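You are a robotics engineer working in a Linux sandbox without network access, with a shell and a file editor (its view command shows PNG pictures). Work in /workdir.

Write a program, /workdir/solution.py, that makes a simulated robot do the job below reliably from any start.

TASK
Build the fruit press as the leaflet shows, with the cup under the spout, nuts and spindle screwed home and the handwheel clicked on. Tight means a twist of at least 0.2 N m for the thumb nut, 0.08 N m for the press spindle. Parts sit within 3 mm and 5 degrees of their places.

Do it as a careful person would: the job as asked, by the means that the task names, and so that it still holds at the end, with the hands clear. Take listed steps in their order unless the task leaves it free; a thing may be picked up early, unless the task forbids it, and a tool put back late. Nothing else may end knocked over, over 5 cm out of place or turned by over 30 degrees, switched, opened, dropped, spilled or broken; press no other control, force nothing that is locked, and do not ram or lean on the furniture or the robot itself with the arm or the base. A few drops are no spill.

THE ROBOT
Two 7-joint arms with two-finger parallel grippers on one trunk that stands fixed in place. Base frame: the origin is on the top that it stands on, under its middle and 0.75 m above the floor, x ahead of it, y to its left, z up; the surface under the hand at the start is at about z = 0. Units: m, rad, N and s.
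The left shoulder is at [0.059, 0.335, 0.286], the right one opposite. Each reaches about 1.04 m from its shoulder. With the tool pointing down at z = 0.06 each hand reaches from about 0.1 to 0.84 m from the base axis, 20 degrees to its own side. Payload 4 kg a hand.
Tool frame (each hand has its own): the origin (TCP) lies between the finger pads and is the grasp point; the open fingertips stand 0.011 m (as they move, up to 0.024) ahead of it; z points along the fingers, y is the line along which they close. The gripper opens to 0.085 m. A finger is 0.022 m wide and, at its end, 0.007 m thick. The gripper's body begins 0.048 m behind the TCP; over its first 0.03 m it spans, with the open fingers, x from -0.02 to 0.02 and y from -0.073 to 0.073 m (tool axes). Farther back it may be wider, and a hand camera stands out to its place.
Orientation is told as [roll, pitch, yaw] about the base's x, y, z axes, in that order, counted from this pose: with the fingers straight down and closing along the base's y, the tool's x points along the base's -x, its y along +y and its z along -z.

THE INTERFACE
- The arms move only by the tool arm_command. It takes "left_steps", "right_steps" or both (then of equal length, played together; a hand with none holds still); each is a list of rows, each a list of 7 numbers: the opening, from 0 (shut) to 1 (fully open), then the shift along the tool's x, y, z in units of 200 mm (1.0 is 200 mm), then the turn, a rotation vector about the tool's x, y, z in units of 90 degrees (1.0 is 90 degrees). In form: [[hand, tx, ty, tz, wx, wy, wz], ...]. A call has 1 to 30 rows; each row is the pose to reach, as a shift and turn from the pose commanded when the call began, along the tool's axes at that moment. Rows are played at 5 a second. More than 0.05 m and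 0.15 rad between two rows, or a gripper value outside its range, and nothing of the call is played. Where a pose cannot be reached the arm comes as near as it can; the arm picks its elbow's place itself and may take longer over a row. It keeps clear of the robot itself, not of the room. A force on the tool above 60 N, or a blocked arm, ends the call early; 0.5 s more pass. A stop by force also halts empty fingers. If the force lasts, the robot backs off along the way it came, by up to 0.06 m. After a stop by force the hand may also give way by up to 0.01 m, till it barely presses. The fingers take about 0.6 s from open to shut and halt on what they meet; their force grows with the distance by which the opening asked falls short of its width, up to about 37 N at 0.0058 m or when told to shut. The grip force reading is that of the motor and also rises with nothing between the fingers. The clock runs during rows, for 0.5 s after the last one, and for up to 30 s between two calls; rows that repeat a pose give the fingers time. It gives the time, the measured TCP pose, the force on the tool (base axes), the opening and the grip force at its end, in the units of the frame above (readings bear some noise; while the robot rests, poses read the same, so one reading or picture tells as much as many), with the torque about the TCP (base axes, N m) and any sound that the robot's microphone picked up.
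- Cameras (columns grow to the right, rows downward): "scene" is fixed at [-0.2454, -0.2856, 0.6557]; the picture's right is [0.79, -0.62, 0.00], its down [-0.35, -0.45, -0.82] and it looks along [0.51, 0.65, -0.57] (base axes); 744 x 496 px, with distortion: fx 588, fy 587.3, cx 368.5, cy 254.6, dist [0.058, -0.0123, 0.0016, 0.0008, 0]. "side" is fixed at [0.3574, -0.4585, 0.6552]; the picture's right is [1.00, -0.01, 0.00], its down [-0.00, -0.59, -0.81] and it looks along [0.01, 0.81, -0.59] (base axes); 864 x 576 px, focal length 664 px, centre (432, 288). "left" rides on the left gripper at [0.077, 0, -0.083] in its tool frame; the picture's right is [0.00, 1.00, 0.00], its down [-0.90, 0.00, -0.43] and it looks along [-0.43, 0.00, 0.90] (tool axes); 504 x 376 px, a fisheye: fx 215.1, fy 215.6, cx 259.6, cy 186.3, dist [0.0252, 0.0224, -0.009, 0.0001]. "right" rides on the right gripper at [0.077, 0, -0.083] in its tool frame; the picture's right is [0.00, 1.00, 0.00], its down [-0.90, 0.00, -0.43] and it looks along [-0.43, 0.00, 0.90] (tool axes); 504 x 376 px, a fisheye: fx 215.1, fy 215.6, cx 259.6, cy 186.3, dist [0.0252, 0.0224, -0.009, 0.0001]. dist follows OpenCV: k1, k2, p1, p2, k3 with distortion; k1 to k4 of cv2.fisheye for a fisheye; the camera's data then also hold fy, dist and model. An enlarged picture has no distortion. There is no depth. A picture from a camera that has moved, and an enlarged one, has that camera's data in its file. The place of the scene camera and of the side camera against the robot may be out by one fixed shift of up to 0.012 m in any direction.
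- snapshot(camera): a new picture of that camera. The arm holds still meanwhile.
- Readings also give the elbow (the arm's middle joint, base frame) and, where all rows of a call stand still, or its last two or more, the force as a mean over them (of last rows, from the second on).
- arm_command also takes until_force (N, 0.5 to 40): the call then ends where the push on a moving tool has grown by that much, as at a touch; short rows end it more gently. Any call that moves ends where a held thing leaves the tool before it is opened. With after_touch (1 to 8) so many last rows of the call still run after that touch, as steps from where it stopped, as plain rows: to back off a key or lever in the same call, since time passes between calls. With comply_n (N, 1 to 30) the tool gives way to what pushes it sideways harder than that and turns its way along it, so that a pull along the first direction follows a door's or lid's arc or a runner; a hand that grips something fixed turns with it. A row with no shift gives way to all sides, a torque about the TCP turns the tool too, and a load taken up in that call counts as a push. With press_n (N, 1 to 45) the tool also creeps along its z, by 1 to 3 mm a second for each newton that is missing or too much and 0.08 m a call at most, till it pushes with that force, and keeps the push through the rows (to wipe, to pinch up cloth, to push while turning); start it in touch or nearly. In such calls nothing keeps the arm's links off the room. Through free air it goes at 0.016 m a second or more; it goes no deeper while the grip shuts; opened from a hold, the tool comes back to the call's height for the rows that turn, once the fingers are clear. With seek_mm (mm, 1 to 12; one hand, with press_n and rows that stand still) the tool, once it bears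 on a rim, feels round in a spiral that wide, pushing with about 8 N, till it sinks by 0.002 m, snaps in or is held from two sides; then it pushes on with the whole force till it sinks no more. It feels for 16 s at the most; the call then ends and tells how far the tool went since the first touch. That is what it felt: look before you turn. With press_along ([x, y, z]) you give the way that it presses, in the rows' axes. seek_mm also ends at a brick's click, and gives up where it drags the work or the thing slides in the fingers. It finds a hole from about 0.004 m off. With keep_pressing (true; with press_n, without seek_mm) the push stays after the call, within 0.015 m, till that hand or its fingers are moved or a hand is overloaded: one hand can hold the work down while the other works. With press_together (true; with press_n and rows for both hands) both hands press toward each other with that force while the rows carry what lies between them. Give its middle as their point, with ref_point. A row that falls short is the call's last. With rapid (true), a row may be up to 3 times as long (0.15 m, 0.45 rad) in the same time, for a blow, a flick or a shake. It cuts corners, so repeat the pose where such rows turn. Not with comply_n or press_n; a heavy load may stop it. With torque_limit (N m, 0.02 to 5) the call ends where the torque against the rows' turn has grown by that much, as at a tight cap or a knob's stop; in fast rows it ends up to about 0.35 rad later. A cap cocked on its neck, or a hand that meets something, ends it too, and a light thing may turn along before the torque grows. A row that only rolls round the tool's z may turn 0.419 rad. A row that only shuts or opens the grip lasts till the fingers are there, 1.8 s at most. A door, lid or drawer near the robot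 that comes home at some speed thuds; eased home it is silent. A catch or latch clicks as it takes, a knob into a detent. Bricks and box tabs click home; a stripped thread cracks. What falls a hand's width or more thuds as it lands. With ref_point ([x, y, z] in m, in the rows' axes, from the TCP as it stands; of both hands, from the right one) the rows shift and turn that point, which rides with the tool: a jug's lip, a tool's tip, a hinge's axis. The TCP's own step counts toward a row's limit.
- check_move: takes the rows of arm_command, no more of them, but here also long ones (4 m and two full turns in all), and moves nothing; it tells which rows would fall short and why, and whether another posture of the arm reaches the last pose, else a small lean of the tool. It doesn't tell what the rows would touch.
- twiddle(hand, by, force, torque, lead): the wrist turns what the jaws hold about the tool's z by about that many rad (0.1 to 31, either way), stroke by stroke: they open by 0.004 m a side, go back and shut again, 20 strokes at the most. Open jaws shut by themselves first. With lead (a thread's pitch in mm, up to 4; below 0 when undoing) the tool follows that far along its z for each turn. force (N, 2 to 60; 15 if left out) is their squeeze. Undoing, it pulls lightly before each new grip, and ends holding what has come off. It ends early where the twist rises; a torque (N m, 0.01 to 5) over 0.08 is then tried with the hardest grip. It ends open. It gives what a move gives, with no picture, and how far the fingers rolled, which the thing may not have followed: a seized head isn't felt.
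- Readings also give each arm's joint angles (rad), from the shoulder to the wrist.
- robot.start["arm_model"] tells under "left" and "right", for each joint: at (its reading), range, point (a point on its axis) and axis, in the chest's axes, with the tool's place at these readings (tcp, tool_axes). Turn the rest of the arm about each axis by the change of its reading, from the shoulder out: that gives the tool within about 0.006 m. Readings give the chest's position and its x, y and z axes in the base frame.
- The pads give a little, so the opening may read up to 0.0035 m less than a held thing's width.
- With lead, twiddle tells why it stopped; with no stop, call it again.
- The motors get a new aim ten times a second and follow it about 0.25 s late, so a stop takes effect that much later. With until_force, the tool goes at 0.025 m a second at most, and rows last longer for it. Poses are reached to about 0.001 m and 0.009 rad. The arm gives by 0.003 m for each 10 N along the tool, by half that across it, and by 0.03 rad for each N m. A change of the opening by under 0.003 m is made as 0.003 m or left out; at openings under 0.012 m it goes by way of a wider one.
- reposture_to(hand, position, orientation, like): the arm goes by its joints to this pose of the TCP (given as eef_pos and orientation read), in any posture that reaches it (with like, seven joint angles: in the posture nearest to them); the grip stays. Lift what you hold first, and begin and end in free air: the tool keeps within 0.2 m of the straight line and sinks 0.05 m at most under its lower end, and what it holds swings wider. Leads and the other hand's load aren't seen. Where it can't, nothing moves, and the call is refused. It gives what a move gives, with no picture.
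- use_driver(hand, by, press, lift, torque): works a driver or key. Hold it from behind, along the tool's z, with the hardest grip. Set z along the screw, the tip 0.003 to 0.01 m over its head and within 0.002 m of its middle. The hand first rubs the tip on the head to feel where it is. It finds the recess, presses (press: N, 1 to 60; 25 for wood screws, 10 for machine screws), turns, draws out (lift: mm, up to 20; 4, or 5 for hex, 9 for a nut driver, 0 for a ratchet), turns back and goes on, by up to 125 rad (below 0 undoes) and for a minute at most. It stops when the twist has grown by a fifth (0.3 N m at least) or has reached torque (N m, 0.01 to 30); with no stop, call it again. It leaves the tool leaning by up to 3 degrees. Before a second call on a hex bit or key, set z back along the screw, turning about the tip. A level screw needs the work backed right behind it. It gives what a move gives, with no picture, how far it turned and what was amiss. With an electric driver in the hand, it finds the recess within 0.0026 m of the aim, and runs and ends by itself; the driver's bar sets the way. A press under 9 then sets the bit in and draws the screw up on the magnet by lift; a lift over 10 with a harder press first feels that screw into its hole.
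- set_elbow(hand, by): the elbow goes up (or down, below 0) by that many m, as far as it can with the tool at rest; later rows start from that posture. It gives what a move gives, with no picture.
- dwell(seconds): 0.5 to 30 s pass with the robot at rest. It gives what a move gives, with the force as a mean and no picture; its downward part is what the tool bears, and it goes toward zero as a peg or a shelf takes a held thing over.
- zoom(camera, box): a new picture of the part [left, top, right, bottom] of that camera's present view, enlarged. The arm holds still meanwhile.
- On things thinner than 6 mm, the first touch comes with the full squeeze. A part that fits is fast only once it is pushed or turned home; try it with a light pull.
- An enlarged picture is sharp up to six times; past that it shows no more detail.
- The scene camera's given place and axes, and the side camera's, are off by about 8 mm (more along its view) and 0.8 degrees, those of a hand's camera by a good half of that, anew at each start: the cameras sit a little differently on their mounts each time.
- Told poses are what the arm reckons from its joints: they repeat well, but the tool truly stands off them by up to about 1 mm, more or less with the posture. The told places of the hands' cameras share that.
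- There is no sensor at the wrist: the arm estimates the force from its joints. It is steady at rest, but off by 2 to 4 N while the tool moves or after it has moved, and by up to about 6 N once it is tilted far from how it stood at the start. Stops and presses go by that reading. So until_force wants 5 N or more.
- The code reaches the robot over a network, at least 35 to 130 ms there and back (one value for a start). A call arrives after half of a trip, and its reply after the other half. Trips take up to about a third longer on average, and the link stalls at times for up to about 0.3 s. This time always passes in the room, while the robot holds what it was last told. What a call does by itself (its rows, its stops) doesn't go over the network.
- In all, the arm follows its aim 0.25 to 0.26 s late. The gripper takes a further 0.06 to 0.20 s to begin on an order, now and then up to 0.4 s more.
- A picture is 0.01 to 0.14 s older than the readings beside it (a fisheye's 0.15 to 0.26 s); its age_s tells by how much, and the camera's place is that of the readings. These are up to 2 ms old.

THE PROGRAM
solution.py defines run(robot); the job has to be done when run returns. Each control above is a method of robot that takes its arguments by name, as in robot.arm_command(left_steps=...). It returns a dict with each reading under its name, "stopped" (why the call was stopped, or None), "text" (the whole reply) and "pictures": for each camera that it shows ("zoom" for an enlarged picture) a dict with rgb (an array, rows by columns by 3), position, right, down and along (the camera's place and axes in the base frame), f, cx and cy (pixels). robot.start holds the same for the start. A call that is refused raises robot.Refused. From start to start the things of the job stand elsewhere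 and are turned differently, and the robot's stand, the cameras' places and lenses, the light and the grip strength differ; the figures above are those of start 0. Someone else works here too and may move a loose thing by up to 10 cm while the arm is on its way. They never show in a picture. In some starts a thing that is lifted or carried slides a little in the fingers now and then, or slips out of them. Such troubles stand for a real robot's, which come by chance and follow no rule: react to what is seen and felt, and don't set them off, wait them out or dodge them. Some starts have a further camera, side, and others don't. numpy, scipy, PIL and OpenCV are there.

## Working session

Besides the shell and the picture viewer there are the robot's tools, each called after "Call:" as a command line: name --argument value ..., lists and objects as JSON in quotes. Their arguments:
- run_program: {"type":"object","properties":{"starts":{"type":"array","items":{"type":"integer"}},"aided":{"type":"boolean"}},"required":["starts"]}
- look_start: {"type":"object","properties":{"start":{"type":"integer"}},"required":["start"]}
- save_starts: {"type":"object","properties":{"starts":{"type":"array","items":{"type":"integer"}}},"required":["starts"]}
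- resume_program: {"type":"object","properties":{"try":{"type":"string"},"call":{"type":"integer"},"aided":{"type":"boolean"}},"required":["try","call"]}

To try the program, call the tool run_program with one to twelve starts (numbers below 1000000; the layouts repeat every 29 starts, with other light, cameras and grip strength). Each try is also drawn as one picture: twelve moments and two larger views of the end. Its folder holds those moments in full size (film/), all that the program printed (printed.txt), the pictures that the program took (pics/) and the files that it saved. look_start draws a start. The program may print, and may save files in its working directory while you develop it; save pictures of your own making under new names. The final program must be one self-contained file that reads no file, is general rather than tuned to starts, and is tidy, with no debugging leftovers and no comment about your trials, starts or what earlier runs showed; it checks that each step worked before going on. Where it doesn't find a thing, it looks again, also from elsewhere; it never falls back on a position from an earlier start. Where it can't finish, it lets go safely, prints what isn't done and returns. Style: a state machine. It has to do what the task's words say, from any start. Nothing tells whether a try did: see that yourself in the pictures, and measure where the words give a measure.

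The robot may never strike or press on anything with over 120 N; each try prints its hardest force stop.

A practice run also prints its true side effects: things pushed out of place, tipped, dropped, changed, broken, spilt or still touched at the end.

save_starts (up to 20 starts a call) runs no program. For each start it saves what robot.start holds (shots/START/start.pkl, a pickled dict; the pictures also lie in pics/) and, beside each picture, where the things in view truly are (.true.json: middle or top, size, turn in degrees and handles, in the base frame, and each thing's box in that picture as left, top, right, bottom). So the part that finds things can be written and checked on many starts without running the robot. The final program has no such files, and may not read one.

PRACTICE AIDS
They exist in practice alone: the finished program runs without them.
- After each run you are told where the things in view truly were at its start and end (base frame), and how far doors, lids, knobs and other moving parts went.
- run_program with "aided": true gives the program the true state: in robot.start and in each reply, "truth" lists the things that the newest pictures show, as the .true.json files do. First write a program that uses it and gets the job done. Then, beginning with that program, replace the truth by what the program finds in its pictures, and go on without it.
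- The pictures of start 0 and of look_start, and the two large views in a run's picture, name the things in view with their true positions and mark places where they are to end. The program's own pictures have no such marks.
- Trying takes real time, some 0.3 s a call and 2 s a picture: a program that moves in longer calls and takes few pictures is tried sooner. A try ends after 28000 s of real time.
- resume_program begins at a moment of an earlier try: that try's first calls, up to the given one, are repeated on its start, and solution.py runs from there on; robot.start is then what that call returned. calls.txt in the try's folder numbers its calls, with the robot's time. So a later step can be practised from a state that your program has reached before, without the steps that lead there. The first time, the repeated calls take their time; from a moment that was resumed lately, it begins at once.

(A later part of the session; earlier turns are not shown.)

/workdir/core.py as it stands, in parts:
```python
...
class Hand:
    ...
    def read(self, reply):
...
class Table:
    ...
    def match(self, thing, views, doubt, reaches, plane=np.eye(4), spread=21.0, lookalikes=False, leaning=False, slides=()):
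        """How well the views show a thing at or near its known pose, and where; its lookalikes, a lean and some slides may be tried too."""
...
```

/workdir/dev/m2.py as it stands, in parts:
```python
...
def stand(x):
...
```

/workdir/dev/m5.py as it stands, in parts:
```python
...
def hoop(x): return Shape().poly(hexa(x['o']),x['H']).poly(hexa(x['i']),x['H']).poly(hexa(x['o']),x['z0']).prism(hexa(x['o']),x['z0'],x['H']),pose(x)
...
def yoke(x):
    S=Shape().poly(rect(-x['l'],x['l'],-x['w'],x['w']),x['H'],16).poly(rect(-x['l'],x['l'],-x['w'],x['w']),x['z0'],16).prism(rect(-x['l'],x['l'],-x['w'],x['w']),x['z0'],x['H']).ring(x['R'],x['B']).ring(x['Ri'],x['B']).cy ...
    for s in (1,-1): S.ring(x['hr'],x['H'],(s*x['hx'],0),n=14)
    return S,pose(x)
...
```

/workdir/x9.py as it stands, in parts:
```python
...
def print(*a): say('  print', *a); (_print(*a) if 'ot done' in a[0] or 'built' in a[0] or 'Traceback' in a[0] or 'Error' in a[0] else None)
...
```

```bash
cd /workdir; ls runs/050_start152 runs/050_start152/film | head -40; tail -5 runs/050_start152/calls.txt | cut -c1-200; cat > tmp/chk.py <<'E'
import numpy as np
# stand(x,y,yaw) cup pan(x,y,yaw) staves(x,y,yaw)*6 hoop(x,y,yaw) plunger yoke(x,y,yaw) nut nut spindle wheel
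D={145:[(359,339,-92),(292,341),(376,338,-91),(423,317,59),(355,358,59),(389,378,-1),(354,320,119),(388,297,179),(424,357,119),(389,338,-151),(388,338),(389,337,-93),(392,420),(386,254),(389,337),(389,337)],
147:[(378,26,-86),(312,22),(395,27,-87),(443,10,-117),(372,45,-116),(406,67,3),(375,6,-57),(410,-12,4),(441,49,-57),(409,28,-26),(409,28),(408,28,-87),(403,110),(413,-55),(408,28),(408,28)],
148:[(326,-8,-90),(260,-7),(343,-8,-87),(391,-26,-117),(321,10,-117),(354,33,-179),(323,-29,-57),(358,-47,-177),(389,14,-58),(357,-7,-147),(357,-7),(357,-8,-90),(357,75),(356,-91),(357,-8),(357,-8)],
150:[(407,72,-87),(341,68),(425,73,-87),(473,56,-117),(402,92,-117),(435,115,2),(404,53,-57),(439,35,3),(470,96,-57),(437,74,-87),(437,75),(438,75,-87),(433,157),(442,-9),(438,75),(438,75)],
152:[(403,33,-83),(338,26),(421,35,-82),(465,61,-52),(397,51,-112),(428,76,7),(403,12,-52),(439,-3,8),(470,21,-113),(434,37,38),(436,36),(433,36,-83),(443,-46),(423,119),(433,36),(433,36)],
154:[(353,-45,-80),(289,-56),(370,-42,-79),(412,-14,-49),(345,-26,-109),(375,-1,-169),(352,-65,-49),(390,-78,-169),(420,-52,-109),(382,-39,161),(382,-40),(382,-38,-80),(367,43),(398,-121),(382,-38),(382,-38)],
155:[(391,6,-90),(326,7),(409,6,-90),(456,26,-60),(387,26,-120),(421,46,-180),(387,-14,-59),(422,-33,0),(456,-13,-120),(420,7,150),(420,7),(421,6,-89),(420,89),(421,-77),(421,6),(421,6)],
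157:[(340,14,-4),(335,-53),(342,30,-3),(364,76,-33),(321,10,-33),(303,44,-92),(361,8,27),(383,41,-92),(324,78,27),(344,43,117),(344,43),(342,44,-4),(424,38),(259,49),(342,44),(342,44)],
159:[(374,69,-80),(309,59),(391,72,-81),(440,60,-111),(366,88,-111),(397,113,9),(372,49,-51),(409,35,9),(434,99,-51),(403,74,39),(403,75),(404,74,99),(418,-8),(390,156),(404,74),(404,74)],
161:[(396,24,-89),(330,23),(413,25,-89),(460,6,-118),(390,46,-119),(425,66,1),(391,6,-59),(426,-14,1),(459,46,-59),(426,25,31),(426,26),(426,25,-88),(427,-59),(424,107),(426,25),(426,25)],
163:[(352,479,-97),(288,486),(370,476,-95),(415,453,-126),(350,498,-125),(387,515,175),(347,458,115),(379,435,-5),(418,492,-65),(382,475,145),(384,475),(382,475,-97),(372,393),(392,558),(382,475),(382,475)],
169:[(388,9,-91),(322,9),(406,9,-90),(452,-11,-120),(384,30,-120),(419,49,0),(384,-10,-60),(419,-30,0),(453,29,-61),(419,9,90),(419,10),(418,8,-91),(419,92),(417,-74),(418,8),(418,8)]}
for s,d in D.items():
    a=np.radians(d[0][2]+90); R=np.array([[np.cos(a),np.sin(a)],[-np.sin(a),np.cos(a)]]); L=lambda p:R@(np.array(p[:2])-d[0][:2])-(30,0); n=np.linalg.norm
    slots=[40*np.array([np.cos(t),np.sin(t)]) for t in np.radians(30+60*np.arange(6))]; c=np.mean([L(p) for p in d[3:9]],0)
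    print(s,'cup %.1f pan %.1f/%d staves %.1f hoop %.1f plunger %.1f (basket %.1f) yoke %.1f nuts %.1f spindle %.1f wheel %.1f'%(n(L(d[1])+(96,0)),n(L(d[2])+(12.5,0)),d[2][2]-d[0][2],max(min(n(L(p)-q) for q in slots) for p in d[3:9]),n(L(d[9])),n(L(d[10])),n(L(d[10])-c),n(L(d[11])),max(n(abs(L(p))-(0,83)) for p in d[12:14]),n(L(d[14])),n(L(d[15]))))
E
python3 tmp/chk.py; grep -h -A0 -E "measure plunger" runs/04[4-9]*/log.txt | awk '$0~/ 7[3-8]\.[0-9]* /' | sed -E 's/.* d \[([^]]*)\].*/\1/' | awk '{printf "%.1f ", sqrt($1*$1+$2*$2)}'
```

```text
runs/050_start152:
calls.txt
film
film.png
pics
printed.txt
solution.py

runs/050_start152/film:
00_0s.png
01_39s.png
02_103s.png
03_179s.png
04_248s.png
05_385s.png
06_530s.png
07_808s.png
08_953s.png
09_1118s.png
10_1382s.png
11_1616s.png
829 1598.2 s zoom
830 1605.4 s reposture_to
831 1605.4 s zoom
832 1612.0 s reposture_to
833 1616.5 s reposture_to
145 cup 1.1 pan 0.6/1 staves 1.4 hoop 0.1 plunger 1.0 (basket 0.8) yoke 1.0 nuts 1.0 spindle 1.0 wheel 1.0
147 cup 0.6 pan 0.5/-1 staves 1.5 hoop 1.1 plunger 1.1 (basket 1.3) yoke 0.1 nuts 1.2 spindle 0.1 wheel 0.1
148 cup 1.0 pan 0.5/3 staves 2.6 hoop 1.4 plunger 1.4 (basket 1.1) yoke 1.0 nuts 1.0 spindle 1.0 wheel 1.0
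150 cup 0.6 pan 0.5/0 staves 1.5 hoop 0.4 plunger 1.4 (basket 0.5) yoke 1.8 nuts 0.8 spindle 1.8 wheel 1.8
152 cup 1.2 pan 0.6/1 staves 2.2 hoop 1.3 plunger 3.3 (basket 2.4) yoke 0.7 nuts 0.3 spindle 0.7 wheel 0.7
154 cup 1.1 pan 0.2/1 staves 1.5 hoop 1.0 plunger 0.6 (basket 0.7) yoke 1.9 nuts 1.5 spindle 1.9 wheel 1.9
155 cup 1.4 pan 0.5/0 staves 1.4 hoop 1.4 plunger 1.4 (basket 1.6) yoke 0.0 nuts 1.0 spindle 0.0 wheel 0.0
157 cup 1.2 pan 1.7/1 staves 2.8 hoop 2.1 plunger 2.1 (basket 1.3) yoke 0.1 nuts 0.9 spindle 0.1 wheel 0.1
159 cup 1.5 pan 0.2/-1 staves 1.5 hoop 0.6 plunger 1.0 (basket 1.0) yoke 0.5 nuts 0.9 spindle 0.5 wheel 0.5
161 cup 0.2 pan 0.9/0 staves 2.3 hoop 0.5 plunger 1.5 (basket 0.8) yoke 0.5 nuts 0.7 spindle 0.5 wheel 0.5
163 cup 1.8 pan 1.1/2 staves 2.7 hoop 0.4 plunger 2.3 (basket 1.3) yoke 0.4 nuts 0.3 spindle 0.4 wheel 0.4
169 cup 1.2 pan 0.6/1 staves 2.3 hoop 1.1 plunger 1.8 (basket 0.7) yoke 0.5 nuts 0.7 spindle 0.5 wheel 0.5
0.4 1.1 0.3 0.6 1.4 0.5 1.1 0.4 1.0 0.4 0.8 0.5 1.1 1.4 0.2 1.2 1.1 0.7 0.7 0.4 1.2 1.0 1.6 0.9 0.8 0.8 1.1 0.7 1.2 0.6 2.9 0.1 0.5 0.4 1.0 0.9 1.0 2.6 0.2 1.0 1.1 1.2 0.8 1.1 0.9 0.9 0.9 1.1 0.2 0.8 6.2 0.8 0.4 1.2 0.8 0.4 0.1 0.7 8.0 1.3 0.4 0.4 
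```

View /workdir/runs/050_start152/film.png

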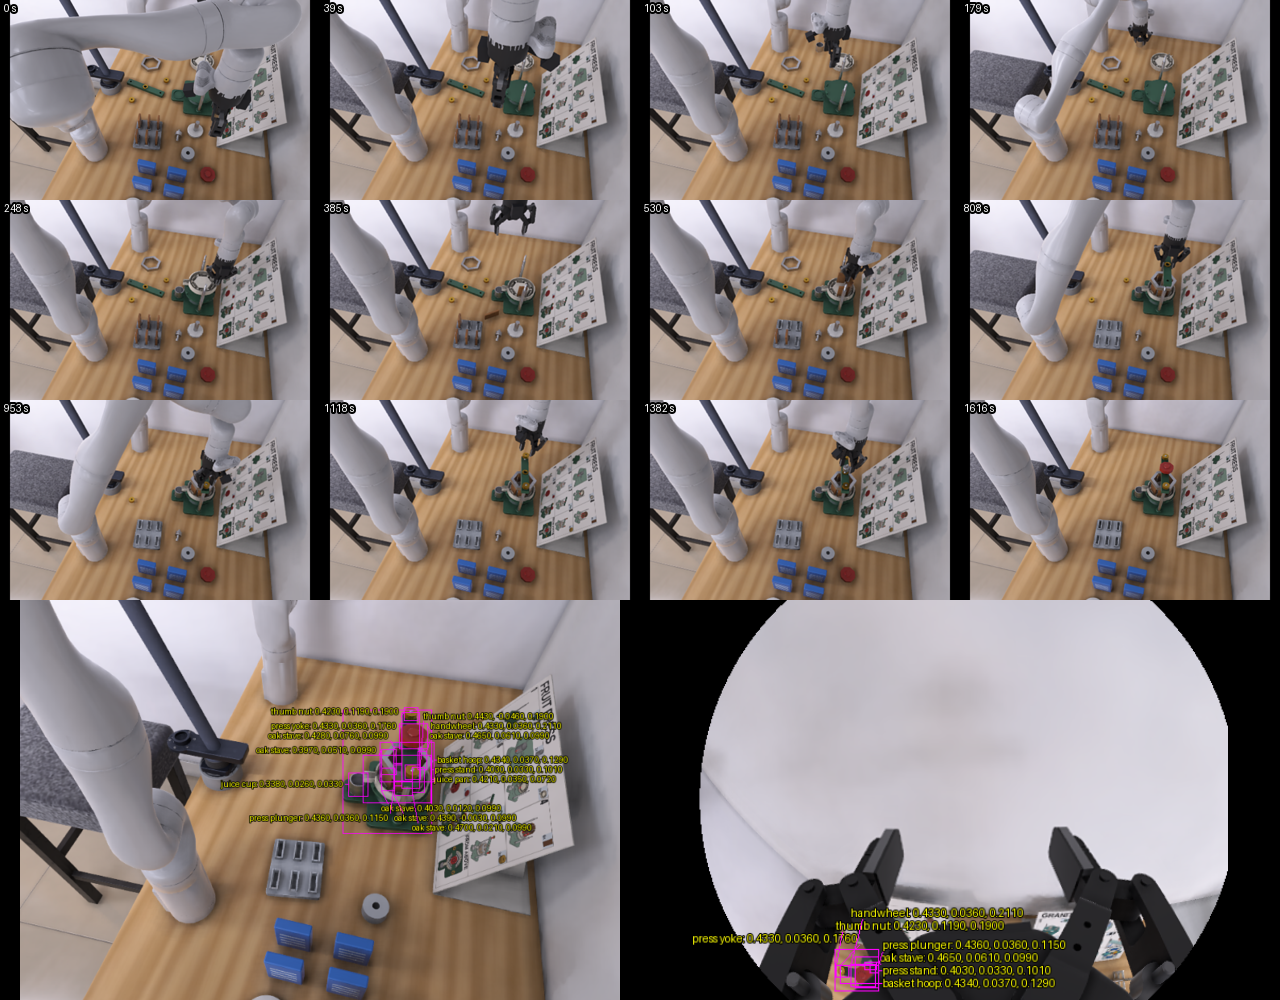

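```bash
cd /workdir; rm -rf runs/050*/pics runs/049*/pics; cat > tmp/t7.py <<'E'
import glob,re,numpy as np
def pose(l): return np.array([float(a) for a in re.findall(r'-?\d+\.?\d*',l.split('->')[1])][:6])
for d in sorted(glob.glob('/workdir/runs/04[4789]*')):
    L=open(d+'/log.txt').read().splitlines(); st=None; out=[]; last=None; state=''
    for l in L:
        m=re.match(r'\[[^]]*\] ([A-Z_]+) ',l)
        if m: state=m[1]
        if ' stand OK' in l and st is None or ('base stand OK' in l and not out): st=pose(l)
        if 'lens' in l and '[' in l: st=np.array([float(a) for a in re.findall(r'-?\d+\.?\d*',re.findall(r'\[([^]]*)\]',l)[3])])
        if ' pan OK' in l and state in('CHECK','SEAT','REVIEW') and 'held' not in l:
            p=pose(l)
            if p[2]>50 and (state!='SEAT' or last!='SEAT'):
                dy=(p[5]-st[5]+180)%360-180; out.append(f"{state[0]}{np.hypot(*(p-st)[:2]):.1f}/{dy:+.1f}")
        if m: last=None
        elif ' pan OK' in l: last=state
    print(d[-11:],' '.join(out[:10]))
E
python3 tmp/t7.py
```

```text
044_start63 C1.2/-0.1 S1.5/-0.3 S1.5/-0.1 S1.1/+0.1 S0.9/+0.3 S1.1/+0.4 S1.1/+0.3 R0.9/+0.4 S1.2/+0.2 R0.7/+0.3
044_start71 C1.0/-0.1 S0.7/+0.0 S0.9/-0.3 S0.8/-0.3 S0.6/-0.2 S0.9/+0.0 S0.6/-0.1 R0.6/+0.0 S1.2/-0.1 R0.7/+0.0
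044_start76 C1.5/+0.0 S1.4/-0.1 S1.2/+0.0 S1.5/-0.1 S1.3/-0.1 S1.3/+0.0 S1.8/-0.2 R1.5/-0.2 S1.0/-0.1 R1.1/+0.0
044_start78 C1.3/+0.2 S1.2/+0.0 S0.6/-0.1 S1.3/-0.2 S0.7/-0.2 S0.9/+0.0 S1.4/-0.1 R1.4/-0.2 S0.4/-0.3 R0.1/-0.3
044_start79 C1.2/-0.1 S0.9/-0.2 S1.1/+0.0 S1.1/-0.1 S1.1/+0.1 S1.0/+0.2 S1.1/+0.1 R0.6/+0.2 S0.7/+0.0 R0.9/+0.2
044_start80 C0.9/-0.1 S0.9/-0.2 S0.4/-0.1 S0.6/+0.0 S0.9/+0.1 S0.6/+0.1 S1.2/+0.1 R0.8/+0.3 S1.1/+0.3 R0.8/+0.4
044_start81 C1.1/+0.3 S0.9/+0.2 S0.9/+0.5 S1.5/+0.5 S1.3/+0.7 S0.8/+0.6 S0.9/+0.6 R0.7/+0.8 S0.6/+0.7 R0.5/+0.8
044_start82 C1.2/+0.0 S1.1/+0.0 S1.1/+0.2 S1.5/-0.2 S1.1/-0.3 S1.2/-0.3 S1.5/-0.2 R2.0/+0.0 S1.1/-0.1 R0.9/+0.0
044_start83 C0.5/-0.3 S0.5/-0.3 S0.8/-0.5 S0.5/-0.6 S0.3/-0.4 S1.3/+0.1 S1.2/-0.1 R1.3/+0.2 S0.6/+0.0 R0.9/+0.2
044_start84 C1.1/-0.2 S2.1/-0.2 S2.0/-0.2 S1.7/-0.3 S1.5/-0.1 S1.5/-0.2 S1.4/-0.2 R1.5/-0.2 S0.7/-0.2 R1.8/-0.1
044_start85 C0.9/+0.2 S1.8/+0.1 S2.2/+0.1 S0.9/+0.0 S1.6/+0.2 S0.8/+0.2 S1.3/+0.2 R1.1/+0.3 S2.5/-1.4 R3.2/+0.5
044_start86 C0.9/+0.2 S0.9/+0.1 S0.9/+0.3 S0.2/+0.3 S0.4/+0.4 S0.5/+0.5 S0.3/+0.5 R0.3/+0.7 S0.9/+0.7 R1.3/+0.7
47_start103 C1.3/+0.4 S1.4/+0.2 S1.4/+0.5 S1.5/+0.4 S1.4/+0.6 S2.4/+1.2 S1.7/+1.2 R2.0/+1.2 S1.7/+1.2 R2.4/+1.5
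047_start24 C0.6/+0.1 S0.9/+0.0 S0.8/+0.0 S1.1/-0.1 S0.9/+0.0 S0.8/-0.3 S1.1/-0.2 R0.9/-0.2 S0.5/-0.3 R0.9/-0.2
047_start49 C0.8/-0.4 S0.4/-0.2 S0.2/-0.3 S0.9/-0.4 S0.9/-0.2 S0.9/-0.1 S0.9/-0.3 R1.1/-0.1 S0.7/-0.1 R0.9/+0.0
047_start71 C1.0/+0.5 R1.4/+0.6 S0.9/+0.4 S1.3/+0.4 R2.3/-0.3 S1.6/-0.3 S1.2/-0.5 S1.6/-0.3 S0.9/-0.2 S0.7/-0.1
047_start76 C1.5/+0.2 S1.4/+0.1 S1.3/+0.1 S1.7/+0.1 S1.1/+0.1 S1.3/+0.2 S1.3/+0.2 R1.1/+0.5 S0.8/+0.3 R1.2/+0.3
047_start79 C0.9/-0.2 S1.1/-0.2 S1.4/-0.1 S1.4/-0.2 S1.0/+0.0 S1.3/+0.1 S1.5/-0.1 R1.4/-0.2 S1.1/-0.2 R1.3/-0.2
047_start80 C0.7/-0.1 S1.0/-0.1 S1.3/-0.2 S0.7/-0.2 S0.7/+0.0 S0.8/+0.0 S0.5/+0.1 R0.4/+0.3 S0.4/+0.2 R0.2/+0.0
047_start82 C1.3/-0.2 S1.3/-0.2 S1.0/-1.3 S1.6/-2.1 S1.5/-2.1 S1.6/-2.1 S1.5/-2.2 R2.5/-2.2 S1.0/-2.2 R2.1/-2.6
047_start84 C1.2/-0.2 S1.9/-0.2 S2.0/-0.3 S1.5/-0.3 S1.7/-0.2 S1.9/-0.3 S1.7/-0.4 R1.8/-0.5 S0.9/-0.4 R1.2/-1.2
047_start91 C0.3/+0.1 S0.8/+0.1 S0.5/+0.1 S0.2/+0.1 S0.8/+0.1 S0.4/+0.1 S0.1/+0.1 R0.5/+0.1 S0.4/+0.1 R0.7/+0.3
047_start93 C1.4/-0.5 S1.3/-0.5 S1.1/-0.6 S1.6/-0.7 S1.4/-0.6 S1.6/-0.8 S1.4/-0.9 R1.1/-0.5 S1.2/-0.8 R1.4/-0.4
047_start97 C1.2/+0.3 S1.1/+0.3 S1.3/+0.5 S1.4/+0.5 S1.3/+0.7 S1.1/+0.5 S1.2/+0.4 R1.4/+0.2 S1.6/+0.3 R1.4/+0.2
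48_start103 C0.9/+0.0 S0.8/+0.0 S1.3/+0.3 S1.2/+0.2 S1.0/+0.4 S2.4/+0.5 S1.3/+0.4 R1.2/+0.1 S1.2/+0.4 R1.4/+0.2
048_start24 C1.0/+0.0 S1.3/-0.1 S1.4/-0.1 S2.2/-0.1 S1.7/+0.0 S1.8/+0.0 S2.4/-0.1 R2.0/+0.0 S1.5/-0.2 R1.3/-0.2
048_start49 C1.1/-0.1 S2.5/+0.0 S2.1/+0.1 S1.5/-0.1 S1.3/-0.1 S1.2/-0.1 S1.0/-0.2 R1.6/+0.1 S2.1/+0.1 R1.3/-0.1
048_start71 C1.3/-0.1 S1.4/+0.0 S1.4/-0.2 S1.3/-0.3 S1.0/-0.1 S1.4/+0.1 S1.1/+0.4 R0.9/+0.6 S0.8/+0.5 R1.0/+0.3
048_start76 C1.3/-0.1 S1.5/-0.1 S1.1/-0.2 S1.5/-0.1 S1.0/-0.1 S1.3/+0.0 S1.1/+0.3 R1.0/+0.3 S0.9/+0.5 R0.9/+1.3
048_start79 C1.0/+0.3 S1.1/+0.1 S1.3/+0.0 S0.9/-0.1 S1.1/+0.0 S1.3/+0.2 S1.0/+0.1 R0.5/+0.0 S0.7/+0.0 R0.7/-0.2
048_start80 C0.6/-0.2 S0.5/-0.2 S0.4/+0.1 S0.1/+0.0 S0.4/+0.0 S0.6/+0.0 S0.3/+0.1 R0.8/+0.3 S0.6/+0.2 R0.8/+0.3
048_start82 C1.6/+0.2 S1.4/+0.1 S1.6/+0.2 S0.7/+0.1 S1.4/+0.2 S1.7/+0.3 S1.0/+0.5 R2.3/+0.7 S0.1/+0.7 R0.2/+1.1
048_start84 C1.2/-0.1 S2.0/-0.1 S1.8/+0.0 S1.7/-0.2 S1.8/-0.1 S1.9/-0.2 S1.5/-0.1 R1.8/-0.5 S1.0/-0.2 R1.9/-0.2
048_start91 C0.4/+0.0 S1.3/+0.0 S1.1/+0.0 S0.6/-0.2 S1.2/+0.0 S0.6/+0.1 S0.8/+0.1 R0.5/+0.4 S0.4/+0.3 R0.4/+0.2
048_start93 C1.1/-0.3 S0.9/-0.3 S1.5/+0.0 S1.1/+0.2 S1.1/+0.4 S1.3/+0.6 S1.2/+0.4 R0.8/+0.7 S1.3/+0.3 R1.3/+0.5
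048_start97 C1.4/+0.0 S1.1/+0.0 S1.7/-0.1 S1.2/-0.3 S1.2/-0.2 S1.2/-0.4 S1.1/-0.5 R1.4/-0.4 S0.9/-0.4 R1.2/-0.2
49_start103 C1.1/-0.2 S1.1/-0.2 S1.8/+0.0 S1.6/-0.2 S1.3/+0.0 S2.8/+0.3 S1.5/+0.2 R1.7/+0.3 S1.9/+0.3 R1.5/+0.2
049_start71 C0.6/-0.3 S1.1/-0.1 S0.9/-0.3 S1.0/-0.4 S0.5/-0.4 S0.8/+0.0 S0.9/-0.1 R1.1/+0.1 S1.1/-0.1 R0.9/+0.0
049_start80 C1.3/-0.2 S1.4/-0.2 S1.1/-0.1 S0.9/-0.1 S1.1/+0.0 S1.3/+0.1 S1.2/+0.2 R0.9/+0.4 S0.8/-0.8 R0.8/+0.2
049_start82 C0.8/+0.0 S2.5/+0.0 S1.3/-1.0 S0.8/-1.1 S1.4/-0.9 S1.4/-1.1 S1.0/-0.7 R1.8/-0.5 S1.6/-0.6 R1.3/-0.6
049_start93 C1.0/-0.1 S0.7/-0.1 S0.6/+0.0 S0.7/+0.0 S0.7/+0.2 S0.4/+0.2 S0.8/+0.1 R0.6/+0.2 S0.7/+0.1 R0.4/+0.3
049_start97 C1.4/+0.0 S1.8/+0.0 S1.6/+0.0 S1.6/+0.0 S1.4/+0.2 S1.4/+0.3 S1.4/+0.3 R1.3/+0.5 S1.7/+0.5 R1.9/+0.6
```

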